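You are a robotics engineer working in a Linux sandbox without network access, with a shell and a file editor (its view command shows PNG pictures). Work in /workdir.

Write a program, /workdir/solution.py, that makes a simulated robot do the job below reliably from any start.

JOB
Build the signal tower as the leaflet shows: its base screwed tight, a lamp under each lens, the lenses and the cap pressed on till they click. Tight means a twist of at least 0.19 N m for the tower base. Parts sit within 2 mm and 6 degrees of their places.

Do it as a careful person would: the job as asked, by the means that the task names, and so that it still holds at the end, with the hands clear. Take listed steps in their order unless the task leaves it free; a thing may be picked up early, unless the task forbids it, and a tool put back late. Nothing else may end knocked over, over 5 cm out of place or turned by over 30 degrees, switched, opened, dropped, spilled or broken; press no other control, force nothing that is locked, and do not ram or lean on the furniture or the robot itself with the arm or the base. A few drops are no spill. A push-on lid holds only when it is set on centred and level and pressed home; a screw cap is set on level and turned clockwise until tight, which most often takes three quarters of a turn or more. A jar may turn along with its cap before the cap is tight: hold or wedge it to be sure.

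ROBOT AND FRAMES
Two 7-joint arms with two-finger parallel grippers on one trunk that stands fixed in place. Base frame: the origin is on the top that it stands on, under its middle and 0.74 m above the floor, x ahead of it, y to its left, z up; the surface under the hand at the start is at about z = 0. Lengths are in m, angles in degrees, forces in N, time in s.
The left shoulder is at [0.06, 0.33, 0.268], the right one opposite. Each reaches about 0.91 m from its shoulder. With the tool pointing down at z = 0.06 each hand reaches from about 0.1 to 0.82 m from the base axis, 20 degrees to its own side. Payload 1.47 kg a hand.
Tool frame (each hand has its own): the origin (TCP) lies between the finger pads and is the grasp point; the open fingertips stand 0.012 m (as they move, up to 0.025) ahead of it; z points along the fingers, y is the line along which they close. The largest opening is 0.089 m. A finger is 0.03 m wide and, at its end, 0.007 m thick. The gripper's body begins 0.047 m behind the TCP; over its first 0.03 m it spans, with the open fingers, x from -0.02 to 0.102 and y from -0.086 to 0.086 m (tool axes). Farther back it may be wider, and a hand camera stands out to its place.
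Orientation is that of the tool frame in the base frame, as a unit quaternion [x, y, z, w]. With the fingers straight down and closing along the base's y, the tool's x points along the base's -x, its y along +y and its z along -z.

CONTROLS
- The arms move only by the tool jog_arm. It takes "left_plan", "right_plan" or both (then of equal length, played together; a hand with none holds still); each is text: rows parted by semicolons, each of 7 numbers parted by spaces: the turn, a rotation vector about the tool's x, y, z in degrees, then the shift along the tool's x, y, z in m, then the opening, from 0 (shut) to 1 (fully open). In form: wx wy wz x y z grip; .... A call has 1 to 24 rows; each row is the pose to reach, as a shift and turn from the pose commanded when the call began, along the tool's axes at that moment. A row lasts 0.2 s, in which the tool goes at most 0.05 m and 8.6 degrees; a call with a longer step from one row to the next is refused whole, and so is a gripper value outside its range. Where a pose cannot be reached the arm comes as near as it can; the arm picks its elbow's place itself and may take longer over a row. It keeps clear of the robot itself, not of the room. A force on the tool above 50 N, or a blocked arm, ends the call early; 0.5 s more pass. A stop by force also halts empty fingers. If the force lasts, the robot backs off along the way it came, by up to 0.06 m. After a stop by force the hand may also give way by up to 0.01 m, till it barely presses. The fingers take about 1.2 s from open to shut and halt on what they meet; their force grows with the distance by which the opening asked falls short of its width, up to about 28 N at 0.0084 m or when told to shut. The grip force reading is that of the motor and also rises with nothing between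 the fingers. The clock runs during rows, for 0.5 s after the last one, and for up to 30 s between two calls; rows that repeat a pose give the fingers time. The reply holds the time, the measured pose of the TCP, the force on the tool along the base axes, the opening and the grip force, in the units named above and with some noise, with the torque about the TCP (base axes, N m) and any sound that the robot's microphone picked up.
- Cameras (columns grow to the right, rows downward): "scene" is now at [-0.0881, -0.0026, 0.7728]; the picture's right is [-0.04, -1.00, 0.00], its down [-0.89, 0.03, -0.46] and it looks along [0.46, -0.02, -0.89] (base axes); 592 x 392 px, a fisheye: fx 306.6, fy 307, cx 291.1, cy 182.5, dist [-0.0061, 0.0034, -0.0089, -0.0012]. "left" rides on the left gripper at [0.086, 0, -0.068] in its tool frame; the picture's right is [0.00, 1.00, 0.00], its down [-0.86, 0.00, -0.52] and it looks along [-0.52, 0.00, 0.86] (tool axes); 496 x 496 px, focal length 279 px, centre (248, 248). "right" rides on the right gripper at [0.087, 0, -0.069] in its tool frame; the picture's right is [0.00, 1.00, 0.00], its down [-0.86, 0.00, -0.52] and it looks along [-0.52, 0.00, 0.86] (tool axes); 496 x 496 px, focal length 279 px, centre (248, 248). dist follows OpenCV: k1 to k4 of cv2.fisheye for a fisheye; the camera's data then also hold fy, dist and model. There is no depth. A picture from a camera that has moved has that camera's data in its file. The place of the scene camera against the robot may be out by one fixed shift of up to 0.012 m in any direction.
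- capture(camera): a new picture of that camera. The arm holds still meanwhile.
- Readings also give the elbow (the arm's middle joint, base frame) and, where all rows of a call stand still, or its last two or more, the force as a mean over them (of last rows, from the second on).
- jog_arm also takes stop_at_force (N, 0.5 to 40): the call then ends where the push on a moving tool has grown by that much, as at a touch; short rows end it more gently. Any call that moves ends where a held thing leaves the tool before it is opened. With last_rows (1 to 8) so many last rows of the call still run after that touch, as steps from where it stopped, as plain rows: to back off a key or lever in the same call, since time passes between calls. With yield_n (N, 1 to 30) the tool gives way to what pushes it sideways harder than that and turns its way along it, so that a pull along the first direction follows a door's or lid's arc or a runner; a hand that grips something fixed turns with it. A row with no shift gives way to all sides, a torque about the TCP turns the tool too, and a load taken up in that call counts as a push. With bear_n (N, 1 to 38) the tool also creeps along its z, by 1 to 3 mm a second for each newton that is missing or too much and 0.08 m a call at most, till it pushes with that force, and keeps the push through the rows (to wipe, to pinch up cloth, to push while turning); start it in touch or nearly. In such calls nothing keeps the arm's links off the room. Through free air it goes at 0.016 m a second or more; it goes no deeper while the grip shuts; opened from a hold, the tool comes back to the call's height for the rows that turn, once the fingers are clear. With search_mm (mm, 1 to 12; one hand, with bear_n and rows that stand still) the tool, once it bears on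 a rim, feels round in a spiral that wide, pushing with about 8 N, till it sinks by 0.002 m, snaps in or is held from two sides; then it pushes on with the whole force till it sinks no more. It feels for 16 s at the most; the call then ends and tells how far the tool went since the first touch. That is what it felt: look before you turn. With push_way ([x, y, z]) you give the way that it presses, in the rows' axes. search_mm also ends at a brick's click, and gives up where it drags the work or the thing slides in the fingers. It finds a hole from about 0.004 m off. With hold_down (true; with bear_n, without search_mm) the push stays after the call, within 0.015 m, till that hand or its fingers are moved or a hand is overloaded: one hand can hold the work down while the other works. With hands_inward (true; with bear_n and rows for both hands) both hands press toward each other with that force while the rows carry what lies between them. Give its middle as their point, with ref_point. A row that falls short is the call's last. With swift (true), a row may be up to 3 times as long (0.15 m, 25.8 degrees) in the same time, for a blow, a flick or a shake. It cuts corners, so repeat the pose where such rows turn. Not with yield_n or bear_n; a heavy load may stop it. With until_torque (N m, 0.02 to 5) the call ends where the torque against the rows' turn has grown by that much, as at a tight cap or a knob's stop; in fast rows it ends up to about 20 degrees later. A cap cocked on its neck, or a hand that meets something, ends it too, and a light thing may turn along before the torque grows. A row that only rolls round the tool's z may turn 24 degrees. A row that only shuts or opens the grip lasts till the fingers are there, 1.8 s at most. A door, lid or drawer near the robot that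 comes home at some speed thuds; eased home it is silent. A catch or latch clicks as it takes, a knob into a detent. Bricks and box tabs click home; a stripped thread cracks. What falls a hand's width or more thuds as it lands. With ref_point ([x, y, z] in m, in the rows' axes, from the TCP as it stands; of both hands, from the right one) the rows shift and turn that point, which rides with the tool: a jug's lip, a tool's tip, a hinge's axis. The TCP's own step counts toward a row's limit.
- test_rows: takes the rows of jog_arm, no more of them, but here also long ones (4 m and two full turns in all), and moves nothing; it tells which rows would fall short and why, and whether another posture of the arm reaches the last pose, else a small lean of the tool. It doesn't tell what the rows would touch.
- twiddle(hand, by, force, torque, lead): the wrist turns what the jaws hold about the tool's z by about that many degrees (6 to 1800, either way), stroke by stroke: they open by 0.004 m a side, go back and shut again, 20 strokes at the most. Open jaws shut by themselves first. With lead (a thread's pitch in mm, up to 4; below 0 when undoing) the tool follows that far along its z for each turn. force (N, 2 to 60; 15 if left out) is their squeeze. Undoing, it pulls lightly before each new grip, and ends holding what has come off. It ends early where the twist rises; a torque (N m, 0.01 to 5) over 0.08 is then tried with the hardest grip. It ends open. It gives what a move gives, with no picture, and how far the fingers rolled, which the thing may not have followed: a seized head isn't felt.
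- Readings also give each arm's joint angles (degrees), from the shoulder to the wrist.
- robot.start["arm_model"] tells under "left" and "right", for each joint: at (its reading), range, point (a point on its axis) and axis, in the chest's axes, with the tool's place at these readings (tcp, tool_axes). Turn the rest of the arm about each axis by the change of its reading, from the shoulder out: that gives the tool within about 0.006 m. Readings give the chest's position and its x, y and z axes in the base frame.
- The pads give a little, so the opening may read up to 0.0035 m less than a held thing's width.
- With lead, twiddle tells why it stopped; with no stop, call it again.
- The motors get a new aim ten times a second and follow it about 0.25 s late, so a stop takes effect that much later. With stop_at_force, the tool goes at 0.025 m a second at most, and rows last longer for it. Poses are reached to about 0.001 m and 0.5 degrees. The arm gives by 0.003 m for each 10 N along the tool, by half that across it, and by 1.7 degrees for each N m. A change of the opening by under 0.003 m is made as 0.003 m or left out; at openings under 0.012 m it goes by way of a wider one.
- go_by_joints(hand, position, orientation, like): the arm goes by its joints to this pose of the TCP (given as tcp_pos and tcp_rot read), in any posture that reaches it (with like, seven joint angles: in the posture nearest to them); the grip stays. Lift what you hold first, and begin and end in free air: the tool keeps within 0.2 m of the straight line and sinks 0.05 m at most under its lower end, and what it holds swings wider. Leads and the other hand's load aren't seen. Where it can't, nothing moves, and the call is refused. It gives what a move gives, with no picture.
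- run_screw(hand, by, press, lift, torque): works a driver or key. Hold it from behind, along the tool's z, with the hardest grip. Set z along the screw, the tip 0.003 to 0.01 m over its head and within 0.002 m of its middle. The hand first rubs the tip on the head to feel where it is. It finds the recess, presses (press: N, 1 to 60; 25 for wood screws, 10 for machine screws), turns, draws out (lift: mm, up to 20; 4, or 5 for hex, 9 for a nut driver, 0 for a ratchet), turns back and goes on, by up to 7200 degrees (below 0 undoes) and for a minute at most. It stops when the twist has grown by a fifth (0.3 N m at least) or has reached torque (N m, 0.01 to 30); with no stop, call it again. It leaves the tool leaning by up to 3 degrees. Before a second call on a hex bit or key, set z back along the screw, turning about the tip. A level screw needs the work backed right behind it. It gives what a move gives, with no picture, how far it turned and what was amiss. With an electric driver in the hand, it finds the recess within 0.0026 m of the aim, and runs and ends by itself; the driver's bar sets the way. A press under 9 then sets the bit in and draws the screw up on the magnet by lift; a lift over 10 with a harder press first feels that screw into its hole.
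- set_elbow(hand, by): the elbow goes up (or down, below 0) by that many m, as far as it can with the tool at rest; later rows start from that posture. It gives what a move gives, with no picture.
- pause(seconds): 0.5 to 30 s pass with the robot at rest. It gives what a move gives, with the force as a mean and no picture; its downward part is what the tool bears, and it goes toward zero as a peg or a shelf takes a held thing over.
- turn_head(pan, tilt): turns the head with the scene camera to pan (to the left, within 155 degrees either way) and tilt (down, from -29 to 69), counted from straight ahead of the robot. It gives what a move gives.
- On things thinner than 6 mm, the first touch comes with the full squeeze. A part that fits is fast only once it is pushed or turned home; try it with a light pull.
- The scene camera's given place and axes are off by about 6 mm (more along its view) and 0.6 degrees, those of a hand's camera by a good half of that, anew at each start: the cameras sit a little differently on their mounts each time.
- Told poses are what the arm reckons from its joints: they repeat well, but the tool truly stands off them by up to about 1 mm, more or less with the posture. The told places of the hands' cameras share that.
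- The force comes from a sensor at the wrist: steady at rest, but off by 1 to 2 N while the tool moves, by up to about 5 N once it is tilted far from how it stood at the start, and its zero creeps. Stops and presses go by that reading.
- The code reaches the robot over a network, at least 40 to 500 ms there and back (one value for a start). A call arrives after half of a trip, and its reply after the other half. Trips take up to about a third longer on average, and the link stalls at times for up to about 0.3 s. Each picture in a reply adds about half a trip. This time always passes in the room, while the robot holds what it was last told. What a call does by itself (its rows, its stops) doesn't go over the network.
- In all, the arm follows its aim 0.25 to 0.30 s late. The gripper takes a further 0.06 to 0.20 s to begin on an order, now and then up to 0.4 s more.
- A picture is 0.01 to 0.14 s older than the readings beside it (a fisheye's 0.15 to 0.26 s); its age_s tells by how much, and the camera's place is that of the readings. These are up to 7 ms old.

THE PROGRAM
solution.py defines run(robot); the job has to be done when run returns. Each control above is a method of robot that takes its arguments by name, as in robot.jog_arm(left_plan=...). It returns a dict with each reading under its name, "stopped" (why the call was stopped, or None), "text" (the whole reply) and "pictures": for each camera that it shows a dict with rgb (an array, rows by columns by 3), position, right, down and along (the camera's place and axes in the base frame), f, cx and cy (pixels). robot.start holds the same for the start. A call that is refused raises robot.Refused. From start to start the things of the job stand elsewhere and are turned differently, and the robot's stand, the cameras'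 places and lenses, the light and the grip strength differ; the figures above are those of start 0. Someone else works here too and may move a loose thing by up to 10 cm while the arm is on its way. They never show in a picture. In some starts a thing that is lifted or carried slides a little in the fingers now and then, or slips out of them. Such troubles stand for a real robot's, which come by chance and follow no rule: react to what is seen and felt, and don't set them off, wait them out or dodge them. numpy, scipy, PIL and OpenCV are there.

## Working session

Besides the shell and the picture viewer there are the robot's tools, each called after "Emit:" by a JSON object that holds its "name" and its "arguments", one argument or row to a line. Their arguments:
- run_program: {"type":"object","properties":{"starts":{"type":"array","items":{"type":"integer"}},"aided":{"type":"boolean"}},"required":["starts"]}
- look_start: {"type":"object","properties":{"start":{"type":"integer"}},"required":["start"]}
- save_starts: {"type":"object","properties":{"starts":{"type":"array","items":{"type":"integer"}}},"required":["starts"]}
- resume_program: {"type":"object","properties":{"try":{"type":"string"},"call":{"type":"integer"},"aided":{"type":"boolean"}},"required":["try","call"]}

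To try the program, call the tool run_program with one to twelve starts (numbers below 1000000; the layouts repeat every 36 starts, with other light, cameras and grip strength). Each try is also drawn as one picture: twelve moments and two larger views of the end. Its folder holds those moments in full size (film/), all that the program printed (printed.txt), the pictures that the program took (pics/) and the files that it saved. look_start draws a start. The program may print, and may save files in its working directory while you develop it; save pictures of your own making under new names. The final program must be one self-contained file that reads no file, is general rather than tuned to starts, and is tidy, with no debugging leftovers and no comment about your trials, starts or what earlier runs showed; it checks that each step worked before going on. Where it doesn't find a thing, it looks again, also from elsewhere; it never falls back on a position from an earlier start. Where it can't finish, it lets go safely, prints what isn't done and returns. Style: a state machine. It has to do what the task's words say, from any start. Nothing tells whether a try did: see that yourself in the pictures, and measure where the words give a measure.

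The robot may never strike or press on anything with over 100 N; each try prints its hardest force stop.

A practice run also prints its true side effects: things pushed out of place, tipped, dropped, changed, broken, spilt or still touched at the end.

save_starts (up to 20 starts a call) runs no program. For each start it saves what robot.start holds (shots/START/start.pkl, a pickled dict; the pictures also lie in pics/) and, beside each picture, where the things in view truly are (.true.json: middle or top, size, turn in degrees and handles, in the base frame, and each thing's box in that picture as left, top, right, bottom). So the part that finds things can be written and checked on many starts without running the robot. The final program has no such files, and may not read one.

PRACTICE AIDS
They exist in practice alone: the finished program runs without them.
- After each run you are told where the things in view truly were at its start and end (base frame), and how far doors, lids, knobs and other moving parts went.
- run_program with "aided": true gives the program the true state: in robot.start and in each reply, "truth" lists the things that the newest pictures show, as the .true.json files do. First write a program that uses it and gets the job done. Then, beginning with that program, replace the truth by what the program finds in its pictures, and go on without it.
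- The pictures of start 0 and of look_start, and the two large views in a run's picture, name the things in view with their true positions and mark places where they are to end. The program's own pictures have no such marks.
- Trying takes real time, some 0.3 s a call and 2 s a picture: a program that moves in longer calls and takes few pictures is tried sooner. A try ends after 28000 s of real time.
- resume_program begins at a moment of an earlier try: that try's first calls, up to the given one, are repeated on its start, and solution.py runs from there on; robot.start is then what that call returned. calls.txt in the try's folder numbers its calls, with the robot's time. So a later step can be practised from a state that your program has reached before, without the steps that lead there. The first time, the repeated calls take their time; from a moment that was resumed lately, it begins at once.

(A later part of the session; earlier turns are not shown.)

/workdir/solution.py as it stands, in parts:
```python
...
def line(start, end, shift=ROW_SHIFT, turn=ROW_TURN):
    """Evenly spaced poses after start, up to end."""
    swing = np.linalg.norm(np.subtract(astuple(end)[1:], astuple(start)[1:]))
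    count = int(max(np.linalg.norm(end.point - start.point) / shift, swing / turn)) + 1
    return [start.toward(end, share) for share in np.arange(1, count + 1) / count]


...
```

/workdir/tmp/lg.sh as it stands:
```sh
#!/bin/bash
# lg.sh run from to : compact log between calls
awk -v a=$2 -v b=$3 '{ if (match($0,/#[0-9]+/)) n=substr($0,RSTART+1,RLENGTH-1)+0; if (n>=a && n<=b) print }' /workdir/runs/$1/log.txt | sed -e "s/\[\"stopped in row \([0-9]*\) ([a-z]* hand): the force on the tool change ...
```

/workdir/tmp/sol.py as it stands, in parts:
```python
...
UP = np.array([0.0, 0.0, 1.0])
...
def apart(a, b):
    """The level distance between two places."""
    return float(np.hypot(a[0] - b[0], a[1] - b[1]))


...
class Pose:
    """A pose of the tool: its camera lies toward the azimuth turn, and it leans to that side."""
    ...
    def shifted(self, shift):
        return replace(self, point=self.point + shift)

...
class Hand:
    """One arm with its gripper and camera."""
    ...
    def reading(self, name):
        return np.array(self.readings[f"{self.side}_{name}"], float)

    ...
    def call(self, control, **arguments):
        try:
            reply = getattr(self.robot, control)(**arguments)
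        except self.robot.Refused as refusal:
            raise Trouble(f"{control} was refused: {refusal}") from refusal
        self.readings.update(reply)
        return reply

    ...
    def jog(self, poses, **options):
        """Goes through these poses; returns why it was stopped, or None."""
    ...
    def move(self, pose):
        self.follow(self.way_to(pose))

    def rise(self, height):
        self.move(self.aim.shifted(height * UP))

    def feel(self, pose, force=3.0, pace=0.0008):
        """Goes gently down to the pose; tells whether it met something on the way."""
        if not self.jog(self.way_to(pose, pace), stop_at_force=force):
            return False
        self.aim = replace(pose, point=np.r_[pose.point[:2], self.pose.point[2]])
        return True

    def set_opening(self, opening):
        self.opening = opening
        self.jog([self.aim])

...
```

```bash
cd /workdir && tmp/lg.sh 018_start0 252 268 150 | sed -E 's/\[[-0-9, ]{20,}\]//'; tmp/lg.sh 018_start0 305 323 150| sed -E 's/\[[-0-9, ]{20,}\]//'; tmp/lg.sh 018_start0 343 362 150| sed -E 's/\[[-0-9, ]{20,}\]//'; cd tmp; python3 - <<'EOF'
import pickle,glob
for f in sorted(glob.glob('/workdir/runs/018_start0/v0*.pkl'))[-17:]:
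    d=pickle.load(open(f,'rb'))
    print(f[-8:-4],d['state'],[(t['name'][:3],[round(x*1000) for x in t['centre']],t['tilt']) for t in d['truth'] if ('lens' in t['name'] or 'cap' in t['name']) and abs(t['centre'][1]+.043)<.02 and 'tray' not in t['name']])
EOF
```

```text
 #252 t603 jog r r3 p[336.8 -43.5 201. ] y30 l0 F[-0.7 -0.4 2.7] Tz0.02 g19.5 
 #253 t604 jog r r3 p[336.9 -43.3 201. ] y30 l0 F[-1.2 -1. 4.7] Tz0.03 g19.5 
 #254 t606 jog r r3 p[336.6 -43.1 201. ] y30 l0 F[-0.5 -1.4 6.3] Tz0.03 g19.5 
 #255 t607 jog r r3 p[336.6 -43.2 200.9] y30 l-0 F[-1. -1.2 9.5] Tz0.03 g19.5 
 #256 t609 jog r r3 p[336.7 -43.2 200.9] y30 l-0 F[-1.7 -1.5 11.5] Tz0.03 g19.5 
 #257 t610 jog r r3 p[336.8 -43.5 200.8] y30 l-0 F[-2. -0.9 13.1] Tz0.03 g19.5 
 #258 t612 jog r r3 p[336.6 -43.6 200.8] y30 l-0 F[-1. -1. 14.4] Tz0.02 g19.5 
 #259 t613 jog r r3 p[336.6 -43.6 200.7] y30 l-0 F[-1.5 -1.1 15.9] Tz0.03 g19.5 
 #260 t615 jog r r3 p[336.5 -43.6 200.7] y30 l-0 F[-0.7 -1.1 17. ] Tz0.04 g19.5 
 #261 t616 jog r r3 p[336.1 -44. 199.7] y30 l-0 F[-1.2 -1.1 18.8] Tz0.01 g20.0 ['heard: snap']
 #262 t618 jog r r3 p[336. -44. 199.7] y30 l-0 F[-1.3 -1.2 20.4] Tz0.02 g20.0 
 #263 t619 jog r r3 p[336.1 -44. 199.6] y30 l-0 F[-1.4 -1.5 22.2] Tz0.02 g20.0 
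 #264 t621 jog r r3 p[336.3 -43.8 199.6] y30 l-0 F[-2.3 -2. 24.2] Tz0.02 g20.0 
 #265 t622 jog r r4 p[332.6 -47. 215.6] y30 l0 F[-0.1 -0.1 0.3] Tz0.04 g19.5 ['heard: pop']
== INSPECT orange #265
 #266 t624 jog r r3 p[337. -43.9 228.6] y30 l-0 F[-0.2 -0.2 0. ] Tz0.03 g75.2 
 #267 look right foot[336, -43, 17]y-162 lamp[336, -43, 144] orange[336, -43, 154]
 off [-0.5 -0.1 0. ]
== CHOOSE lamp #267
== APPROACH lamp #267
 #268 t630 jog r r17 p[ 299. -399.6 340.9] y0 l-0 F[0. 0.1 0.4] Tz0.02 g75.2  
 #305 t709 jog r r16 {3.0} p[337.3 -43.6 240.3] y20 l0 F[-0.5 -0.2 1.1] Tz0.02 g20.3  [stop11]
 #306 t710 jog r r3 p[337.2 -43.6 240.3] y20 l-0 F[-0.6 -0.1 2.8] Tz0.03 g20.3 
 #307 t712 jog r r3 p[337.5 -43.3 240.2] y20 l-0 F[-0.8 -0.4 4.5] Tz0.03 g20.3 
 #308 t713 jog r r3 p[337.3 -43.4 240.1] y20 l-0 F[-0.7 -0.4 5.7] Tz0.03 g20.3 
 #309 t715 jog r r3 p[337.8 -43. 239.9] y20 l-0 F[-1.3 -0.8 9. ] Tz0.03 g20.3 
 #310 t716 jog r r3 p[337.7 -43. 239.9] y20 l-0 F[-1.2 -0.7 10.6] Tz0.04 g20.3 
 #311 t718 jog r r3 p[337.9 -42.7 239.8] y20 l-0 F[-1.1 -0.8 12.3] Tz0.03 g20.3 
 #312 t719 jog r r3 p[337.5 -43.4 239.7] y20 l-0 F[-0.9 -0.7 13.6] Tz0.03 g20.3 
 #313 t721 jog r r3 p[338.1 -42.9 239.4] y20 l-0 F[-0.8 -0.5 15.1] Tz0.02 g20.3 
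 #314 t722 jog r r3 p[338.2 -42.8 239.2] y20 l-1 F[-0.7 -0.3 16. ] Tz0.02 g20.3 
 #315 t724 jog r r3 p[338.5 -42.5 238.9] y20 l-1 F[-0.5 0. 17.5] Tz0.02 g20.3 
 #316 t725 jog r r3 p[337. -43.4 237.7] y20 l-0 F[-2.6 -3.1 19.5] Tz0.03 g20.8 ['heard: snap']
 #317 t727 jog r r3 p[336.9 -43.8 237.7] y20 l-0 F[-2.6 -1.7 20.7] Tz0.02 g20.8 
 #318 t728 jog r r3 p[336.5 -43.9 237.6] y20 l-0 F[-1.3 -1.6 22.1] Tz0.02 g20.8 
 #319 t730 jog r r3 p[336.9 -45.3 237.3] y20 l-1 F[-1.3 -4.5 24. ] Tz0.09 g20.8 
 #320 t732 jog r r3 p[337. -46.5 237.6] y20 l-1 F[-0.2 -4.2 25.7] Tz-0.05 g14.4 
 #321 t734 jog r r4 p[332.7 -47.9 252.3] y20 l-0 F[-0.1 0. 0. ] Tz0.03 g19.5 
== INSPECT red #321
 #322 t736 jog r r3 p[337.1 -44.5 266.6] y20 l-0 F[0. 0.2 0.4] Tz0.02 g74.9 
 #323 look right foot[336, -43, 17]y-162 lamp[337, -43, 182] red[337, -43, 192]
 off [-0.9 0.7 0. ]
== CHOOSE cap #323
== APPROACH cap #323
 #343 t778 jog l r15 {3.0} p[336.4 -44.4 254.4] y-70 l0 F[-0.1 -0.1 0.4] Tz0.00 g20.3  [stop10]
 #344 t780 jog l r3 p[336.4 -44.4 254.3] y-70 l0 F[ 0.1 -0.1 2.1] Tz0.01 g20.3 
 #345 t782 jog l r3 p[336.6 -44.6 254.1] y-70 l0 F[-0.2 -0.3 3.8] Tz0.01 g20.3 
 #346 t783 jog l r3 p[337. -44.4 253.9] y-70 l-0 F[-0.4 -0.2 5.2] Tz0.01 g20.3 
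 #347 t784 jog l r3 p[336.6 -44.9 253.8] y-70 l-0 F[-0.3 0.1 7.1] Tz0.01 g20.3 
 #348 t786 jog l r3 p[336.8 -45. 253.7] y-70 l-0 F[0. 0.3 8.1] Tz0.01 g20.3 
 #349 t787 jog l r3 p[336.9 -44.7 252.8] y-70 l-0 F[-0.2 0.3 10. ] Tz0.00 g20.3 ['heard: snap']
 #350 t789 jog l r3 p[337.1 -45.1 252.6] y-70 l-0 F[-0.2 0.2 11.6] Tz0.00 g20.3 
 #351 t790 jog l r3 p[336.8 -45. 252.6] y-70 l-1 F[ 0.2 0.1 12.8] Tz0.00 g20.3 
 #352 t792 jog l r3 p[337.6 -45.2 252.4] y-70 l-1 F[-0.2 -0.1 14.4] Tz0.00 g20.3 
 #353 t793 jog l r3 p[337.6 -44.7 252.3] y-70 l-1 F[-0.3 -0.3 15.9] Tz0.00 g20.8 
 #354 t795 jog l r3 p[337.2 -45. 252.1] y-70 l-1 F[ 0.4 -0.2 17.5] Tz0.01 g20.8 
 #355 t797 jog l r3 p[337.5 -44.9 251.9] y-70 l-1 F[-1.9 2.5 19.7] Tz-0.02 g17.3 
 #356 t799 jog l r3 p[337. -44.3 251.8] y-70 l-1 F[-1.6 2.5 21.5] Tz0.00 g16.3 
 #357 t800 jog l r3 p[336.5 -43.6 251.6] y-70 l-1 F[-0.2 0.5 22.3] Tz-0.01 g16.3 
 #358 t802 jog l r3 p[336.5 -43.9 251.6] y-70 l-1 F[-0.1 1.2 24.1] Tz-0.01 g16.3 
 #359 t803 jog l r3 p[334.1 -40.5 266.2] y-70 l0 F[ 0. 0. -0.7] Tz-0.01 g20.0 
== INSPECT cap #359
 #360 t805 jog l r3 p[336.4 -43.9 280.6] y-70 l-0 F[ 0. -0.2 -0.4] Tz0.00 g75.5 
 #361 look left foot[336, -43, 17]y-162 lamp[337, -44, 182] red[336, -44, 192] cap[336, -44, 218]
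 off [-0.5 0.5 -0. ]
== CHOOSE #361
== FINISH #361
 #362 t810 jog l r19 p[298.8 399.9 339.3] y-0 l-0 F[ 0. -0.3 -0.5] Tz0.00 g75.5  
0231 INSPECT [('gre', [336, -43, 76], 0), ('blu', [336, -43, 114], 0)]
0234 APPROACH [('gre', [336, -43, 76], 0), ('blu', [336, -43, 114], 0)]
0236 APPROACH [('gre', [336, -43, 76], 0), ('blu', [336, -43, 114], 0)]
0242 CARRY [('gre', [336, -43, 76], 0), ('blu', [336, -43, 114], 0)]
0267 INSPECT [('gre', [336, -43, 77], 0), ('blu', [336, -43, 116], 0), ('ora', [336, -43, 154], 0)]
0270 APPROACH [('gre', [336, -43, 77], 0), ('blu', [336, -43, 116], 0), ('ora', [336, -43, 154], 0)]
0272 APPROACH [('gre', [336, -43, 77], 0), ('blu', [336, -43, 116], 0), ('ora', [336, -43, 154], 0)]
0278 CARRY [('gre', [336, -43, 77], 0), ('blu', [336, -43, 116], 0), ('ora', [336, -43, 154], 0)]
0285 INSPECT [('gre', [337, -43, 77], 0), ('blu', [337, -43, 116], 0), ('ora', [337, -43, 154], 0)]
0288 APPROACH [('gre', [337, -43, 77], 0), ('blu', [337, -43, 116], 0), ('ora', [337, -43, 154], 0)]
0290 APPROACH [('gre', [337, -43, 77], 0), ('blu', [337, -43, 116], 0), ('ora', [337, -43, 154], 0)]
0296 CARRY [('gre', [337, -43, 77], 0), ('blu', [337, -43, 116], 0), ('ora', [337, -43, 154], 0)]
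0323 INSPECT [('gre', [337, -43, 77], 0), ('blu', [337, -43, 116], 0), ('ora', [337, -43, 154], 0), ('red', [337, -43, 192], 0)]
0326 APPROACH [('gre', [337, -43, 77], 0), ('blu', [337, -43, 116], 0), ('ora', [337, -43, 154], 0), ('red', [337, -43, 192], 0)]
0328 APPROACH [('gre', [337, -43, 77], 0), ('blu', [337, -43, 116], 0), ('ora', [337, -43, 154], 0), ('red', [337, -43, 192], 0)]
0334 CARRY [('gre', [337, -43, 77], 0), ('blu', [337, -43, 116], 0), ('ora', [337, -43, 154], 0), ('red', [337, -43, 192], 0)]
0361 INSPECT [('gre', [336, -44, 77], 0), ('blu', [336, -44, 116], 0), ('ora', [336, -44, 154], 0), ('red', [336, -44, 192], 0), ('tow', [336, -44, 218], 0)]
```

```bash
cd /workdir && cat > tmp/exp_head.py <<'EOF'

import pickle
np.set_printoptions(suppress=True, precision=1, linewidth=220)
LOG = open("log.txt", "w", buffering=1)
def log(*a): print(*a, file=LOG)
def st(h, tag=""):
    t = [x[:90] for x in h.readings["text"].split("\n") if x.startswith(("heard", "stopped"))]
    p = h.pose
    log(tag, p.point * 1000, f"y{p.turn:.0f} l{p.lean:.1f} r{p.roll:.1f}", "aim", h.aim.point * 1000, "F", h.reading("ft_force"), "T", h.reading("wrist_torque") * 100, f"g{h.gap*1000:.1f}", t or "")
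def tw(h, c):
    r = h.call("capture", camera="scene")
    log("   ", [(t['name'][:4], [round(x * 1000) for x in t['centre']], t['tilt']) for t in r["truth"] if apart(t['centre'], c) < .03])
EOF
cat tmp/sol.py tmp/exp_head.py > solution.py; cat >> solution.py <<'EOF'
def run(robot):
    h = Hand("right", robot, dict(robot.start)); c = np.array([.3365, -.0433, 0])
    h.opening = 0.0
    pose = Pose(c + (0.174 + .0245) * UP, 30)
    h.move(pose.shifted(0.02 * UP)); h.set_opening(0); h.move(pose.shifted(.008 * UP)); tw(h, c)
    zero = h.reading("ft_force")
    h.feel(pose.shifted(-.004 * UP)); st(h)
    way = [h.aim]
    for _ in range(26):
        f = h.reading("ft_force") - zero
        if f[2] > 42: break
        way.append(h.aim.shifted(np.r_[0.00035 * f[:2], -0.0012]))
        h.jog([way[-1]] * 3); st(h)
    h.jog(way[::-1]); st(h)
    h.rise(.02); st(h); tw(h, c)
EOF
```

```text
(no output)
```

Emit:
{"name": "resume_program", "arguments": {
  "try": "runs/018_start0",
  "call": 265,
  "aided": true
}}

```text
start 0: the program ran to its end; ended at 673 s after 31 calls; force stops 0; side effects: none; picture: runs/019_start0/film.png
truly, at the start (base frame, m): weighted tower foot middle [0.337, -0.044, 0.017], turned -162.0 degrees; plug-in lamp middle [0.237, 0.108, 0.02], turned -90.0 degrees; plug-in lamp middle [0.279, 0.094, 0.02], turned -110.0 degrees; plug-in lamp middle [0.421, 0.224, 0.02], turned 151.0 degrees; plug-in lamp middle [0.293, 0.216, 0.02], turned 57.0 degrees; tower base middle [0.233, 0.191, 0.024], turned -155.0 degrees; green lens middle [0.414, -0.286, 0.022], turned 57.0 degrees; blue lens middle [0.25, -0.229, 0.026], turned 90.0 degrees; orange lens middle [0.321, -0.251, 0.026], turned 10.0 degrees; red lens middle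 [0.25, -0.311, 0.026], turned 90.0 degrees; tower cap middle [0.344, 0.105, 0.016], turned -103.0 degrees; signal tower leaflet middle [0.564, -0.045, 0.133], turned -90.0 degrees; box of wood screws middle [0.733, 0.076, 0.17], turned -91.0 degrees; lamp tray middle [0.321, 0.15, 0.007], turned -90.0 degrees; lens tray middle [0.291, -0.27, 0.006], turned -90.0 degrees; box of terminals middle [0.748, -0.219, 0.215], turned -90.0 degrees
truly, at the end (base frame, m): weighted tower foot middle [0.336, -0.043, 0.017], turned -162.0 degrees; plug-in lamp middle [0.421, 0.224, 0.02], turned 151.0 degrees; plug-in lamp middle [0.337, -0.043, 0.142], turned 56.0 degrees; tower base middle [0.336, -0.043, 0.04], turned 168.0 degrees; green lens middle [0.337, -0.043, 0.076], turned 117.0 degrees; blue lens middle [0.337, -0.043, 0.114], turned 160.0 degrees; orange lens middle [0.337, -0.043, 0.152], turned 20.0 degrees; red lens middle [0.25, -0.311, 0.026], turned 90.0 degrees; tower cap middle [0.343, 0.105, 0.016], turned -103.0 degrees; signal tower leaflet middle [0.564, -0.045, 0.133], turned -90.0 degrees; lamp tray middle [0.32, 0.15, 0.007], turned -90.0 degrees; orange work t-shirt middle [0.273, 0.469, 0.04], its own corners (two of the hem, then the upper outer ends) [[0.151, 0.472, 0.002], [0.282, 0.481, 0.002], [0.175, 0.356, 0.009], [0.187, 0.533, 0.001]], the middle of its top edge [0.388, 0.443, 0.005], 14% lying open; lens tray middle [0.291, -0.27, 0.006], turned -90.0 degrees; box of wood screws middle [0.733, 0.076, 0.17], turned -91.0 degrees; box of terminals middle [0.748, -0.219, 0.215], turned -90.0 degrees
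```

```bash
cd /workdir && cat $(ls -d runs/* | tail -1)/log.txt
```

```text
    [('weig', [336, -43, 17], 0), ('plug', [336, -43, 144], 0), ('towe', [336, -43, 40], 0), ('gree', [336, -43, 77], 0), ('blue', [336, -43, 116], 0), ('oran', [336, -43, 154], 0)]
 [336.8 -43.5 200.1] y30 l-0.1 r-0.3 aim [336.5 -43.3 200.1] F [-0.3 -0.7  1.1] T [ 7. -2.  2.] g0.0 ['stopped in row 12 (right hand): the force on the tool changed by as much as was asked; the']
 [336.9 -43.4 200. ] y30 l-0.1 r-0.3 aim [336.5 -43.4 198.9] F [-0.4 -0.4  3. ] T [1. 2. 3.] g0.0 
 [337.1 -43.1 200. ] y30 l-0.1 r-0.3 aim [336.4 -43.5 197.7] F [-0.6 -0.7  4.6] T [-1.  6.  3.] g0.0 
 [336.8 -43.5 199.9] y30 l-0.2 r-0.2 aim [336.3 -43.6 196.5] F [-0.6 -0.3  6. ] T [-3.  1.  2.] g0.0 
 [337.1 -43.  200. ] y30 l-0.2 r-0.2 aim [336.1 -43.6 195.3] F [-1.2 -1.   9.4] T [-10.  11.   2.] g0.0 
 [337.2 -42.9 200. ] y30 l-0.2 r-0.2 aim [335.8 -43.9 194.1] F [-1.3 -1.1 11.3] T [-14.  14.   3.] g0.0 
 [337.1 -43.2 200. ] y30 l-0.3 r-0.2 aim [335.4 -44.1 192.9] F [-1.4 -1.  12.9] T [-13.  17.   2.] g0.0 
 [336.6 -43.2 199.9] y30 l-0.3 r-0.2 aim [335.  -44.4 191.7] F [-1.  -1.1 14.6] T [-15.  18.   2.] g0.0 
 [336.6 -43.  199.7] y30 l-0.4 r-0.2 aim [334.7 -44.7 190.5] F [-1.2 -1.2 16. ] T [-15.  19.   3.] g0.0 
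 [336.8 -42.8 199.6] y30 l-0.4 r-0.2 aim [334.3 -45.  189.3] F [-1.5 -1.2 17.6] T [-19.  20.   2.] g0.0 
 [336.6 -43.6 198.6] y30 l-0.6 r-0.1 aim [333.9 -45.3 188.1] F [-1.2 -1.5 19. ] T [-14.  15.   4.] g0.0 
 [336.6 -43.8 198.7] y30 l-0.6 r-0.1 aim [333.5 -45.7 186.9] F [-0.8 -0.9 20.4] T [-14.  20.   4.] g0.0 
 [336.6 -43.7 198.6] y30 l-0.6 r-0.1 aim [333.3 -45.9 185.7] F [-1.4 -1.  22.2] T [-20.  22.   4.] g0.0 
 [336.7 -43.7 198.6] y30 l-0.6 r-0.1 aim [332.9 -46.2 184.5] F [-1.9 -1.6 24. ] T [-22.  27.   4.] g0.0 
 [336.5 -43.6 198.7] y30 l-0.7 r-0.2 aim [332.3 -46.6 183.3] F [-0.9 -2.4 25.7] T [-22.  26.   5.] g0.0 
 [336.6 -43.7 198.6] y30 l-0.7 r-0.1 aim [332.1 -47.4 182.1] F [-1.9 -1.6 28.7] T [-25.  26.   4.] g0.0 
 [336.4 -44.  198.7] y30 l-1.0 r-0.2 aim [331.5 -47.8 180.9] F [ 0.   0.  28.9] T [-22.  30.   4.] g0.0 
 [336.4 -43.7 198.7] y30 l-0.9 r-0.1 aim [331.5 -47.7 179.7] F [-0.7 -2.3 31.4] T [-24.  31.   4.] g0.0 
 [336.4 -43.9 198.7] y30 l-0.9 r-0.1 aim [331.4 -48.4 178.5] F [-1.3 -1.3 32.8] T [-25.  32.   4.] g0.0 
 [336.5 -43.9 198.7] y30 l-0.9 r-0.1 aim [331.  -48.8 177.3] F [-1.8 -1.8 34.8] T [-25.  38.   3.] g0.0 
 [336.4 -44.  198.7] y30 l-1.1 r-0.0 aim [330.4 -49.3 176.1] F [-1.1 -1.  37.2] T [-27.  39.   3.] g0.0 
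 [336.4 -44.  198.7] y30 l-1.1 r-0.0 aim [330.1 -49.5 174.9] F [-1.3 -1.3 39.2] T [-29.  45.   3.] g0.0 
 [336.4 -44.1 198.7] y30 l-1.2 r0.0 aim [329.7 -49.9 173.7] F [-1.8 -0.1 40.5] T [-27.  46.   2.] g0.0 
 [336.3 -43.9 198.7] y30 l-1.2 r0.0 aim [329.1 -49.8 172.5] F [-0.9 -2.  42.3] T [-34.  46.   5.] g0.0 
 [336.7 -43.5 199.4] y30 l-0.1 r-0.1 aim [336.5 -43.3 200.1] F [-0.2 -0.1  0.1] T [ 0. -4.  3.] g0.0 
 [336.5 -43.6 219.8] y30 l-0.1 r-0.1 aim [336.5 -43.4 220. ] F [-0.3 -0.1  0.1] T [ 0. -5.  3.] g0.0 
    [('weig', [336, -43, 17], 0), ('plug', [337, -43, 142], 0), ('towe', [336, -43, 40], 0), ('gree', [337, -43, 76], 0), ('blue', [337, -43, 114], 0), ('oran', [337, -43, 152], 0)]
```

```bash
cd /workdir && cat tmp/sol.py tmp/exp_head.py > solution.py; cat >> solution.py <<'EOF'
def press(h, c, top, most):
    h.opening = 0.0
    pose = Pose(c + (top + .0245) * UP, 30)
    h.move(pose.shifted(0.02 * UP)); h.set_opening(0); h.move(pose.shifted(.008 * UP))
    zero = h.reading("ft_force")
    h.feel(pose.shifted(-.004 * UP))
    way = [h.aim]
    for _ in range(26):
        f = h.reading("ft_force") - zero
        if f[2] > most: break
        way.append(h.aim.shifted(np.r_[0.00035 * f[:2], -0.0012]))
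        z = h.pose.point[2]
        h.jog([way[-1]] * 3)
        if "heard" in h.readings["text"] or z - h.pose.point[2] > .0005: st(h, "  press")
    h.jog(way[::-1]); st(h, "back")
    h.rise(.02); tw(h, c)
def wiggle(h, c, d, n):
    h.set_opening(.07)
    pose = Pose(c + (0.174 - .03 + .023) * UP, 30)
    h.move(pose); h.set_opening(0); st(h, "grip")
    way = [h.aim]
    for _ in range(n):
        way.append(h.aim.shifted(np.array(d))); h.jog([way[-1]] * 3); st(h)
    for p in way[::-1][::2] + [way[0]]:
        h.jog([p] * 3); st(h, "  back")
    h.set_opening(.07); st(h); h.rise(.05); tw(h, c)
def run(robot):
    h = Hand("right", robot, dict(robot.start)); c = np.array([.3365, -.0433, 0])
    press(h, c, .174, 24)
    wiggle(h, c, [0, 0, .001], 8)
    press(h, c, .174, 24)
    wiggle(h, c, [0.001, 0, 0], 8)
    press(h, c, .174, 24)
EOF
```

```text
(no output)
```

Emit:
{"name": "resume_program", "arguments": {
  "try": "runs/018_start0",
  "call": 265,
  "aided": true
}}

```text
start 0: the program ran to its end; ended at 785 s after 101 calls; force stops 0; side effects: none; picture: runs/020_start0/film.png
truly, at the start (base frame, m): weighted tower foot middle [0.337, -0.044, 0.017], turned -162.0 degrees; plug-in lamp middle [0.237, 0.108, 0.02], turned -90.0 degrees; plug-in lamp middle [0.279, 0.094, 0.02], turned -110.0 degrees; plug-in lamp middle [0.421, 0.224, 0.02], turned 151.0 degrees; plug-in lamp middle [0.293, 0.216, 0.02], turned 57.0 degrees; tower base middle [0.233, 0.191, 0.024], turned -155.0 degrees; green lens middle [0.414, -0.286, 0.022], turned 57.0 degrees; blue lens middle [0.25, -0.229, 0.026], turned 90.0 degrees; orange lens middle [0.321, -0.251, 0.026], turned 10.0 degrees; red lens middle [0.25, -0.311, 0.026],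 turned 90.0 degrees; tower cap middle [0.344, 0.105, 0.016], turned -103.0 degrees; signal tower leaflet middle [0.564, -0.045, 0.133], turned -90.0 degrees; box of wood screws middle [0.733, 0.076, 0.17], turned -91.0 degrees; lamp tray middle [0.321, 0.15, 0.007], turned -90.0 degrees; lens tray middle [0.291, -0.27, 0.006], turned -90.0 degrees; box of terminals middle [0.748, -0.219, 0.215], turned -90.0 degrees
truly, at the end (base frame, m): weighted tower foot middle [0.336, -0.043, 0.017], turned -162.0 degrees; plug-in lamp middle [0.421, 0.224, 0.02], turned 151.0 degrees; tower base middle [0.336, -0.043, 0.04], turned 168.0 degrees; green lens middle [0.337, -0.043, 0.076], turned 115.0 degrees; blue lens middle [0.337, -0.043, 0.114], turned 158.0 degrees; orange lens middle [0.337, -0.043, 0.152], turned 18.0 degrees; red lens middle [0.25, -0.311, 0.026], turned 90.0 degrees; tower cap middle [0.343, 0.105, 0.016], turned -103.0 degrees; signal tower leaflet middle [0.564, -0.045, 0.133], turned -90.0 degrees; lamp tray middle [0.32, 0.15, 0.007], turned -90.0 degrees; orange work t-shirt middle [0.273, 0.469, 0.04], its own corners (two of the hem, then the upper outer ends) [[0.151, 0.472, 0.002], [0.282, 0.481, 0.002], [0.175, 0.356, 0.009], [0.187, 0.533, 0.001]], the middle of its top edge [0.388, 0.443, 0.005], 14% lying open; lens tray middle [0.291, -0.27, 0.006], turned -90.0 degrees; box of wood screws middle [0.733, 0.076, 0.17], turned -91.0 degrees; box of terminals middle [0.748, -0.219, 0.215], turned -90.0 degrees
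```

```bash
cd /workdir && cat $(ls -d runs/* | tail -1)/log.txt | sed -E "s/\('weig[^)]*\), //; s/\('towe[^)]*\), //; s/y30 //; s/ T \[[^]]*\]//"
```

```text
  press [336.6 -43.7 198.7] l-0.5 r-0.3 aim [333.9 -45.8 188.1] F [-0.9 -1.2 19. ] g0.0 
back [336.6 -43.6 199.7] l-0.1 r-0.1 aim [336.5 -43.3 200.1] F [-0.1 -0.1  0.1] g0.0 
    [('gree', [337, -43, 76], 0), ('blue', [337, -43, 114], 0), ('oran', [337, -43, 152], 0)]
grip [336.7 -43.4 166.7] l-0.1 r-0.1 aim [336.6 -43.4 166.9] F [-0.2 -0.1  0.4] g49.3 
 [336.9 -43.5 168. ] l-0.1 r-0.1 aim [336.6 -43.4 167.9] F [-0.4 -0.4  0.5] g49.3 
 [336.8 -43.6 168.5] l-0.1 r-0.1 aim [336.6 -43.4 168.9] F [-0.2 -0.1 -1. ] g49.3 
 [336.7 -43.5 169.5] l-0.2 r-0.2 aim [336.6 -43.4 169.9] F [-0.4 -0.2 -1.1] g49.3 
 [336.7 -43.5 171. ] l-0.2 r-0.2 aim [336.6 -43.4 170.9] F [-0.1  0.  -1.1] g49.3 
 [336.7 -43.4 171.6] l-0.2 r-0.2 aim [336.6 -43.4 171.9] F [-0.3  0.2 -1.1] g49.3 
 [336.4 -43.6 172.6] l-0.1 r-0.1 aim [336.6 -43.4 172.9] F [-0.4 -0.2 -1.1] g49.3 
 [336.5 -43.4 173.3] l-0.1 r-0.1 aim [336.6 -43.4 173.9] F [-0.4 -0.1 -0.9] g49.3 
 [336.4 -43.8 174.7] l-0.1 r-0.1 aim [336.6 -43.4 174.9] F [-0.3 -0.3 -1.4] g49.3 
  back [336.4 -43.8 174.7] l-0.1 r-0.1 aim [336.6 -43.4 174.9] F [-0.2 -0.3 -1.3] g49.3 
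  back [336.2 -43.8 172.2] l-0.1 r-0.1 aim [336.6 -43.4 172.9] F [-0.2  0.  -1. ] g49.3 
  back [336.7 -43.3 170.6] l-0.1 r-0.1 aim [336.6 -43.4 170.9] F [-0.2  0.1 -0.9] g49.3 
  back [337.  -43.  168.9] l-0.1 r-0.1 aim [336.6 -43.4 168.9] F [-0.4  0.1 -0.8] g49.3 
  back [337.  -42.8 168. ] l-0.1 r-0.1 aim [336.6 -43.4 166.9] F [-1.  -0.7  3.2] g49.3 
  back [337.  -42.8 168. ] l-0.1 r-0.1 aim [336.6 -43.4 166.9] F [-1.2 -0.7  2.8] g49.3 
 [337.1 -43.1 166.8] l-0.1 r-0.1 aim [336.6 -43.4 166.9] F [-0.3  0.1  0.2] g70.4 
    [('gree', [337, -43, 77], 0), ('blue', [337, -43, 116], 0), ('oran', [337, -43, 154], 0)]
  press [336.3 -43.8 198.7] l-0.1 r0.1 aim [333.3 -46.5 188.1] F [-1.2 -1.2 19.5] g0.0 
back [336.6 -43.6 199.8] l0.2 r0.1 aim [336.5 -43.3 200.1] F [-0.3 -0.3  0. ] g0.0 
    [('gree', [337, -43, 76], 0), ('blue', [337, -43, 114], 0), ('oran', [337, -43, 152], 0)]
grip [336.8 -42.9 167.6] l0.1 r-0.2 aim [336.6 -43.2 167.1] F [-0.5 -0.1  0.3] g49.3 
 [337.3 -42.8 167.7] l0.1 r-0.1 aim [337.6 -43.2 167.1] F [-2.2 -0.9  3.2] g49.3 
 [337.4 -42.8 167.6] l0.1 r-0.1 aim [338.6 -43.2 167.1] F [-2.9 -1.2  3.6] g49.3 
 [337.9 -42.8 167.7] l0.4 r-0.0 aim [339.6 -43.2 167.1] F [-4.1 -1.1  4.7] g49.3 
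 [338.7 -42.8 167.7] l0.6 r0.1 aim [340.6 -43.2 167.1] F [-5.7 -1.1  5.4] g49.3 
 [340.6 -42.3 168.6] l0.3 r0.1 aim [341.6 -43.2 167.1] F [-3.6 -0.4  5.2] g49.3 
 [341.5 -42.3 168.5] l0.3 r0.2 aim [342.6 -43.2 167.1] F [-3.4  0.1  5.4] g48.8 
 [342.3 -42.2 168.7] l0.2 r0.2 aim [343.6 -43.2 167.1] F [-3.7  0.6  5. ] g48.8 
 [343.7 -41.6 168.8] l0.2 r0.3 aim [344.6 -43.2 167.1] F [-3.9  0.7  5.3] g48.8 
  back [343.9 -41.6 168.8] l0.2 r0.3 aim [344.6 -43.2 167.1] F [-3.7  0.7  5.2] g48.8 
  back [342.8 -41.7 168.6] l-0.2 r-0.1 aim [342.6 -43.2 167.1] F [-1.6  0.6  4.1] g48.8 
  back [341.6 -42.3 169.5] l-0.6 r-0.0 aim [340.6 -43.2 167.1] F [0.5 0.8 3.1] g48.8 
  back [339.7 -42.2 168.9] l-0.7 r-0.2 aim [338.6 -43.2 167.1] F [1.4 0.9 3.1] g48.8 
  back [337.6 -42.6 168.6] l-0.7 r-0.2 aim [336.6 -43.2 167.1] F [1.7 0.6 3.1] g48.8 
  back [337.6 -42.6 168.6] l-0.7 r-0.2 aim [336.6 -43.2 167.1] F [1.5 0.7 3.1] g48.8 
 [337.2 -43.  166.7] l-0.0 r-0.4 aim [336.6 -43.2 167.1] F [-0.4 -0.3  0.2] g70.1 
    [('gree', [336, -43, 77], 0), ('blue', [336, -43, 116], 0), ('oran', [336, -43, 154], 0)]
  press [336.7 -42.8 198.7] l-0.4 r0.0 aim [333.8 -45.9 187. ] F [-0.5 -0.5 19.5] g0.0 
back [337.  -42.9 199.7] l0.1 r-0.1 aim [336.5 -43.3 200.2] F [ 0.  -0.1  0. ] g0.0 
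    [('gree', [337, -43, 76], 0), ('blue', [337, -43, 114], 0), ('oran', [337, -43, 152], 0)]
```

```bash
cd /workdir && python3 - <<'EOF'
s=open('solution.py').read()
s=s[:s.index('def run(robot):\n    h = Hand')]
s+='''def run(robot):
    h = Hand("right", robot, dict(robot.start)); c = np.array([.3365, -.0433, 0])
    h.set_opening(.07)
    pose = Pose(c + (0.175 - .03 + .023) * UP, 30)
    h.move(pose.shifted(.04 * UP)); h.move(pose); h.set_opening(0); st(h, "grip")
    h.rise(.035); st(h); tw(h, c)
    h.call("pause", seconds=2)
    h.move(pose.shifted(.009 * UP))
    h.feel(pose.shifted(-.004 * UP), 5); st(h)
    h.set_opening(.07); h.rise(.05); tw(h, c)
    press(h, c, .174, 24)
    wiggle(h, c, [0, 0, .001], 10)
'''
open('solution.py','w').write(s)
EOF
```

```text
(no output)
```

Emit:
{"name": "resume_program", "arguments": {
  "try": "runs/018_start0",
  "call": 265,
  "aided": true
}}

```text
start 0: the program ran to its end; ended at 715 s after 56 calls; force stops 0; side effects: none; picture: runs/021_start0/film.png
truly, at the start (base frame, m): weighted tower foot middle [0.337, -0.044, 0.017], turned -162.0 degrees; plug-in lamp middle [0.237, 0.108, 0.02], turned -90.0 degrees; plug-in lamp middle [0.279, 0.094, 0.02], turned -110.0 degrees; plug-in lamp middle [0.421, 0.224, 0.02], turned 151.0 degrees; plug-in lamp middle [0.293, 0.216, 0.02], turned 57.0 degrees; tower base middle [0.233, 0.191, 0.024], turned -155.0 degrees; green lens middle [0.414, -0.286, 0.022], turned 57.0 degrees; blue lens middle [0.25, -0.229, 0.026], turned 90.0 degrees; orange lens middle [0.321, -0.251, 0.026], turned 10.0 degrees; red lens middle [0.25, -0.311, 0.026], turned 90.0 degrees; tower cap middle [0.344, 0.105, 0.016], turned -103.0 degrees; signal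 tower leaflet middle [0.564, -0.045, 0.133], turned -90.0 degrees; box of wood screws middle [0.733, 0.076, 0.17], turned -91.0 degrees; lamp tray middle [0.321, 0.15, 0.007], turned -90.0 degrees; lens tray middle [0.291, -0.27, 0.006], turned -90.0 degrees; box of terminals middle [0.748, -0.219, 0.215], turned -90.0 degrees
truly, at the end (base frame, m): weighted tower foot middle [0.336, -0.043, 0.017], turned -162.0 degrees; plug-in lamp middle [0.421, 0.224, 0.02], turned 151.0 degrees; tower base middle [0.336, -0.043, 0.04], turned 168.0 degrees; green lens middle [0.337, -0.043, 0.077], turned 117.0 degrees; blue lens middle [0.337, -0.043, 0.116], turned 160.0 degrees; orange lens middle [0.337, -0.043, 0.154], turned 20.0 degrees; red lens middle [0.25, -0.311, 0.026], turned 90.0 degrees; tower cap middle [0.343, 0.105, 0.016], turned -103.0 degrees; signal tower leaflet middle [0.564, -0.045, 0.133], turned -90.0 degrees; lamp tray middle [0.32, 0.15, 0.007], turned -90.0 degrees; orange work t-shirt middle [0.273, 0.469, 0.04], its own corners (two of the hem, then the upper outer ends) [[0.151, 0.472, 0.002], [0.282, 0.481, 0.002], [0.175, 0.356, 0.009], [0.187, 0.533, 0.001]], the middle of its top edge [0.388, 0.443, 0.005], 14% lying open; lens tray middle [0.291, -0.27, 0.006], turned -90.0 degrees; box of wood screws middle [0.733, 0.076, 0.17], turned -91.0 degrees; box of terminals middle [0.748, -0.219, 0.215], turned -90.0 degrees
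```

```bash
cd /workdir && cat $(ls -d runs/* | tail -1)/log.txt | sed -E "s/\('weig[^)]*\), //; s/\('towe[^)]*\), //; s/y30 //; s/ T \[[^]]*\]//"
```

```text
grip [336.9 -44.2 167.8] l-0.1 r-0.3 aim [336.6 -43.5 167.9] F [-0.3 -0.2  0.4] g49.3 
 [336.4 -43.4 202.7] l0.1 r-0.2 aim [336.5 -43.5 202.8] F [-0.1  0.  -1.3] g49.3 
    [('gree', [336, -43, 112], 0), ('blue', [336, -43, 150], 0), ('oran', [336, -43, 189], 0)]
 [337.1 -43.4 167.8] l-0.1 r-0.3 aim [336.5 -43.3 167.8] F [-0.5 -0.4  0.9] g49.3 ['stopped in row 17 (right hand): the force on the tool changed by as much as was asked; the']
    [('gree', [337, -43, 77], 0), ('blue', [337, -43, 116], 0), ('oran', [337, -43, 154], 0)]
  press [335.8 -43.7 198.7] l-0.4 r0.1 aim [333.  -46.2 188.1] F [-1.4 -1.8 19.2] g0.0 
back [337.2 -43.7 199.7] l-0.0 r0.1 aim [336.5 -43.3 200.1] F [-0.1 -0.1  0.3] g0.0 
    [('gree', [337, -43, 76], 0), ('blue', [337, -43, 114], 0), ('oran', [337, -43, 152], 0)]
grip [336.5 -43.  167.1] l-0.0 r0.1 aim [336.5 -43.2 167. ] F [-0.4  0.   0.4] g49.3 
 [336.7 -43.  168.4] l-0.0 r0.1 aim [336.5 -43.2 168. ] F [-0.2 -0.4 -0.4] g49.3 
 [336.7 -43.1 168.4] l-0.0 r0.1 aim [336.5 -43.2 169. ] F [-0.2 -0.2  0.1] g49.3 
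 [336.4 -43.  169.5] l-0.0 r0.1 aim [336.5 -43.2 170. ] F [-0.4 -0.2 -1. ] g49.3 
 [336.2 -43.  170.7] l-0.0 r0.1 aim [336.5 -43.2 171. ] F [-0.4 -0.1 -1. ] g49.3 
 [336.4 -43.1 171.1] l-0.0 r0.1 aim [336.5 -43.2 172. ] F [-0.3  0.1 -1.1] g49.3 
 [336.1 -43.  173. ] l-0.0 r0.1 aim [336.5 -43.2 173. ] F [-0.2  0.  -1.2] g49.3 
 [336.1 -43.  173.5] l-0.0 r0.1 aim [336.5 -43.2 174. ] F [-0.3 -0.2 -1.3] g49.3 
 [337.1 -43.2 174.5] l-0.0 r0.1 aim [336.5 -43.2 175. ] F [-0.3 -0.1 -1.2] g49.3 
 [337.  -43.3 175.6] l-0.0 r0.1 aim [336.5 -43.2 176. ] F [ 0.   0.  -1.1] g49.3 
 [336.6 -43.3 176.3] l-0.0 r0.1 aim [336.5 -43.2 177. ] F [-0.2 -0.2 -1. ] g49.3 
  back [336.6 -43.3 176.3] l-0.0 r0.1 aim [336.5 -43.2 177. ] F [-0.2  0.  -1.1] g49.3 
  back [337.  -43.2 174.5] l-0.0 r0.1 aim [336.5 -43.2 175. ] F [-0.1 -0.2 -1.3] g49.3 
  back [336.8 -43.3 172.5] l-0.0 r0.1 aim [336.5 -43.2 173. ] F [-0.3 -0.3 -1. ] g49.3 
  back [336.6 -43.3 170.1] l-0.0 r0.1 aim [336.5 -43.2 171. ] F [-0.4 -0.1 -1. ] g49.3 
  back [336.8 -43.4 168.4] l-0.0 r0.1 aim [336.5 -43.2 169. ] F [-0.2 -0.2 -0.9] g49.3 
  back [336.9 -43.3 168.3] l-0.0 r0.1 aim [336.5 -43.2 167. ] F [-0.6 -0.4  2.6] g49.3 
  back [336.9 -43.3 168.3] l-0.1 r0.1 aim [336.5 -43.2 167. ] F [-0.4 -0.3  2.8] g49.3 
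 [336.6 -43.4 166.8] l-0.1 r0.1 aim [336.5 -43.2 167. ] F [-0.3 -0.2  0.2] g70.4 
    [('gree', [337, -43, 77], 0), ('blue', [337, -43, 116], 0), ('oran', [337, -43, 154], 0)]
```

```bash
cd /workdir && python3 - <<'EOF'
s=open('solution.py').read()
s=s[:s.index('def run(robot):\n    h = Hand')]
s+='''def tug(h, c, d, n, top=.174):
    h.set_opening(.07)
    pose = Pose(c + (top - .03 + .023) * UP, 30)
    h.move(pose.shifted(.04 * UP)); h.move(pose); h.set_opening(0); st(h, "grip")
    way = [h.aim]
    for _ in range(n):
        way.append(h.aim.shifted(np.array(d))); h.jog([way[-1]] * 3); st(h)
        if "heard" in h.readings["text"]: break
    tw(h, c)
    for p in way[::-1][::2] + [way[0]]:
        h.jog([p] * 3)
        if "heard" in h.readings["text"]: st(h, "  back")
    h.set_opening(.07); st(h); h.rise(.05); tw(h, c)
def run(robot):
    h = Hand("right", robot, dict(robot.start)); c = np.array([.3365, -.0433, 0])
    h.opening = .02
    for _ in range(16):
        f = h.reading("ft_force")
        h.jog([h.aim.shifted(np.r_[0.00035 * f[:2] + [.0003, .0003], 0.0012])] * 3)
        if "heard" in h.readings["text"]: st(h)
    st(h); h.aim = h.pose; h.rise(.02); tw(h, c)
    tug(h, c, [0, 0, .0012], 20)
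    press(h, c, .174, 24)
    tug(h, c, [-.0007, .0007, 0], 16)
    press(h, c, .174, 24)
'''
open('solution.py','w').write(s)
EOF
```

```text
(no output)
```

Emit:
{"name": "resume_program", "arguments": {
  "try": "runs/018_start0",
  "call": 263,
  "aided": true
}}

```text
start 0: the program ran to its end; ended at 792 s after 111 calls; force stops 0; side effects: none; picture: runs/022_start0/film.png
truly, at the start (base frame, m): weighted tower foot middle [0.337, -0.044, 0.017], turned -162.0 degrees; plug-in lamp middle [0.237, 0.108, 0.02], turned -90.0 degrees; plug-in lamp middle [0.279, 0.094, 0.02], turned -110.0 degrees; plug-in lamp middle [0.421, 0.224, 0.02], turned 151.0 degrees; plug-in lamp middle [0.293, 0.216, 0.02], turned 57.0 degrees; tower base middle [0.233, 0.191, 0.024], turned -155.0 degrees; green lens middle [0.414, -0.286, 0.022], turned 57.0 degrees; blue lens middle [0.25, -0.229, 0.026], turned 90.0 degrees; orange lens middle [0.321, -0.251, 0.026], turned 10.0 degrees; red lens middle [0.25, -0.311, 0.026], turned 90.0 degrees; tower cap middle [0.344, 0.105, 0.016], turned -103.0 degrees; signal tower leaflet middle [0.564, -0.045, 0.133], turned -90.0 degrees; box of wood screws middle [0.733, 0.076, 0.17], turned -91.0 degrees; lamp tray middle [0.321, 0.15, 0.007], turned -90.0 degrees; lens tray middle [0.291, -0.27, 0.006], turned -90.0 degrees; box of terminals middle [0.748, -0.219, 0.215], turned -90.0 degrees
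truly, at the end (base frame, m): weighted tower foot middle [0.336, -0.043, 0.017], turned -162.0 degrees; plug-in lamp middle [0.421, 0.224, 0.02], turned 151.0 degrees; plug-in lamp middle [0.337, -0.043, 0.142], turned 54.0 degrees; tower base middle [0.336, -0.043, 0.04], turned 168.0 degrees; green lens middle [0.337, -0.043, 0.076], turned 115.0 degrees; blue lens middle [0.337, -0.043, 0.114], turned 158.0 degrees; orange lens middle [0.337, -0.043, 0.152], turned 17.0 degrees; red lens middle [0.25, -0.311, 0.026], turned 90.0 degrees; tower cap middle [0.343, 0.105, 0.016], turned -103.0 degrees; signal tower leaflet middle [0.564, -0.045, 0.133], turned -90.0 degrees; lamp tray middle [0.32, 0.15, 0.007], turned -90.0 degrees; orange work t-shirt middle [0.273, 0.469, 0.04], its own corners (two of the hem, then the upper outer ends) [[0.151, 0.472, 0.002], [0.282, 0.481, 0.002], [0.175, 0.356, 0.009], [0.187, 0.533, 0.001]], the middle of its top edge [0.388, 0.443, 0.005], 14% lying open; lens tray middle [0.291, -0.27, 0.006], turned -90.0 degrees; box of wood screws middle [0.733, 0.076, 0.17], turned -91.0 degrees; box of terminals middle [0.748, -0.219, 0.215], turned -90.0 degrees
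```

```bash
cd /workdir && cat $(ls -d runs/* | tail -1)/log.txt | sed -E "s/\('weig[^)]*\), //; s/\('towe[^)]*\), //; s/y30 //; s/aim \[[^]]*\] //"
```

```text
 [337.2 -42.3 205.6] l0.1 r0.1 F [ 0.  -0.2  0. ] T [ 3. -1.  2.] g19.5 
    [('plug', [336, -43, 142], 0), ('gree', [336, -43, 76], 0), ('blue', [336, -43, 114], 0), ('oran', [336, -43, 152], 0)]
grip [336.1 -43.5 167.4] l-0.1 r-0.3 F [-0.2 -0.1  0.2] T [ 2. -3.  4.] g49.3 
 [336.3 -43.5 167.4] l0.1 r-0.2 F [-2.7  0.5 -1.8] T [0. 1. 6.] g49.3 
 [336.1 -43.5 167.5] l0.1 r-0.2 F [-0.8  0.7 -5.4] T [ 4. -8.  7.] g49.3 
 [336.3 -43.5 167.5] l0.1 r-0.1 F [-2.6  0.8 -7.9] T [7. 0. 7.] g49.3 
 [336.1 -43.5 167.5] l0.0 r-0.1 F [ -0.3   1.1 -11.8] T [10. -5. 10.] g49.3 
 [339.9 -41.7 176.5] l-0.7 r0.0 F [0.5 1.1 1.7] T [-13.  -1.   1.] g49.3 ['heard: pop']
    [('plug', [338, -43, 148], 0), ('gree', [338, -43, 82], 0), ('blue', [338, -43, 120], 0), ('oran', [338, -43, 158], 0)]
 [337.2 -43.  168.7] l-0.1 r-0.1 F [ 0.2 -0.2  0.3] T [2. 2. 2.] g70.4 
    [('plug', [336, -43, 144], 0), ('gree', [337, -43, 77], 0), ('blue', [337, -43, 116], 0), ('oran', [337, -43, 154], 0)]
  press [335.9 -43.6 198.8] l-0.4 r0.1 F [-1.1 -0.8 20.4] T [-16.  13.   3.] g0.0 
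back [336.2 -43.3 199.5] l0.2 r0.1 F [-0.3  0.   0.1] T [ 0. -5.  4.] g0.0 
    [('plug', [337, -43, 142], 0), ('gree', [337, -43, 76], 0), ('blue', [337, -43, 114], 0), ('oran', [337, -43, 152], 0)]
grip [336.7 -43.1 167.5] l0.1 r0.1 F [-0.6  0.   0.4] T [-3. -8.  3.] g48.8 
 [336.7 -43.1 167.5] l0.1 r0.1 F [-0.4 -0.1  0.5] T [ 0. -7.  3.] g48.8 
 [336.  -42.6 167.5] l0.1 r-0.2 F [ 0.6 -2.1  2.7] T [-11.  -9.   2.] g48.8 
 [335.6 -42.1 167.7] l0.0 r-0.5 F [ 1.4 -2.6  2.6] T [-17. -16.   1.] g48.8 
 [335.3 -41.7 167.8] l0.0 r-0.6 F [ 2.3 -3.8  3.1] T [-28. -23.  -1.] g48.8 
 [335.1 -41.6 167.9] l-0.0 r-0.7 F [ 2.8 -4.2  2.8] T [-32. -23.   0.] g48.8 
 [334.6 -41.2 167.9] l0.0 r-0.9 F [ 3.7 -5.5  2.8] T [-44. -35.   0.] g48.8 
 [334.3 -40.9 169. ] l-0.0 r-1.2 F [ 3.4 -6.1  4.5] T [-52. -41.   2.] g48.8 
 [333.4 -40.8 168.9] l-0.2 r-1.4 F [ 4.8 -6.4  4.1] T [-59. -47.   2.] g48.8 
 [332.9 -40.3 168.9] l-0.1 r-1.4 F [ 5.2 -7.5  4.4] T [-70. -49.   1.] g48.8 
 [332.4 -40.  168.7] l-0.0 r-1.7 F [ 5.3 -7.9  5. ] T [-78. -49.   1.] g48.8 
 [332.1 -39.5 168.7] l0.1 r-1.8 F [ 5.2 -9.   5.4] T [-88. -51.   0.] g48.8 
 [331.2 -39.5 168.9] l0.1 r-1.9 F [ 5.6 -9.6  5.7] T [-94. -54.  -1.] g49.3 
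 [330.9 -39.4 168.9] l0.2 r-2.0 F [  5.5 -10.    5.4] T [-94. -53.  -1.] g49.3 
 [329.9 -38.8 169. ] l0.2 r-2.2 F [  5.7 -10.8   6. ] T [-111.  -54.   -2.] g49.3 
 [328.8 -38.6 169.1] l0.4 r-2.3 F [  5.6 -11.5   6.1] T [-116.  -56.   -3.] g49.3 
 [327.9 -37.6 169.6] l0.4 r-2.3 F [  5.2 -11.8   7.1] T [-118.  -50.    0.] g49.6 
    [('plug', [329, -38, 144], 5), ('gree', [334, -42, 78], 5), ('blue', [332, -40, 116], 5), ('oran', [329, -38, 154], 5)]
 [336.  -42.8 166.6] l0.0 r-0.1 F [-0.1 -0.2  0.1] T [ 3. -3.  2.] g70.4 
    [('plug', [336, -43, 144], 0), ('gree', [337, -43, 77], 0), ('blue', [337, -43, 116], 0), ('oran', [337, -43, 154], 0)]
  press [336.  -42.7 198.8] l-0.3 r0.2 F [-1.1 -1.  19.3] T [-18.  17.   3.] g0.0 
back [336.1 -42.8 199.7] l0.1 r0.3 F [ 0.1 -0.3  0.3] T [3. 1. 3.] g0.0 
    [('plug', [337, -43, 142], 0), ('gree', [337, -43, 76], 0), ('blue', [337, -43, 114], 0), ('oran', [337, -43, 152], 0)]
```

```bash
cd /workdir && python3 - <<'EOF'
s=open('solution.py').read()
s=s[:s.index('def run(robot):\n    h = Hand')]
s+='''def run(robot):
    h = Hand("right", robot, dict(robot.start)); c = np.array([.3365, -.0433, 0])
    press(h, c, .174, 24)
    pose = Pose(c + (.174 + .0245) * UP, 30)
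    for off in ([0,0,0],[.004,0,0],[0,.004,0]):
        for f in (4, 15):
            p = pose.shifted(np.array(off))
            h.move(p.shifted(.01 * UP)); h.feel(p.shifted(-.015 * UP), f, .005); st(h, f"tap {f}")
            h.call("pause", seconds=1); st(h)
            h.rise(.01); st(h)
    tw(h, c)
    h.move(pose.shifted(.004 * UP)); h.feel(pose.shifted(-.004 * UP))
    h.jog([h.aim] * 10, bear_n=12); st(h, "bear"); h.aim = h.pose
    h.rise(.03); st(h); tw(h, c)
    press(h, c, .174, 24)
    h.set_opening(.07)
    pose = Pose(c + (0.174 - .03 + .023) * UP, 30)
    h.move(pose.shifted(.04 * UP)); h.move(pose); h.set_opening(0); st(h, "grip")
    for t in (10, 20, 0, -20, 0):
        h.jog(line(h.aim, replace(pose, turn=30 + t).shifted(-.003 * UP)) + [replace(pose, turn=30 + t).shifted(-.003 * UP)] * 2); st(h, "twist")
    h.move(pose); h.set_opening(.07); h.rise(.05); st(h); tw(h, c)
'''
open('solution.py','w').write(s)
EOF
```

```text
(no output)
```

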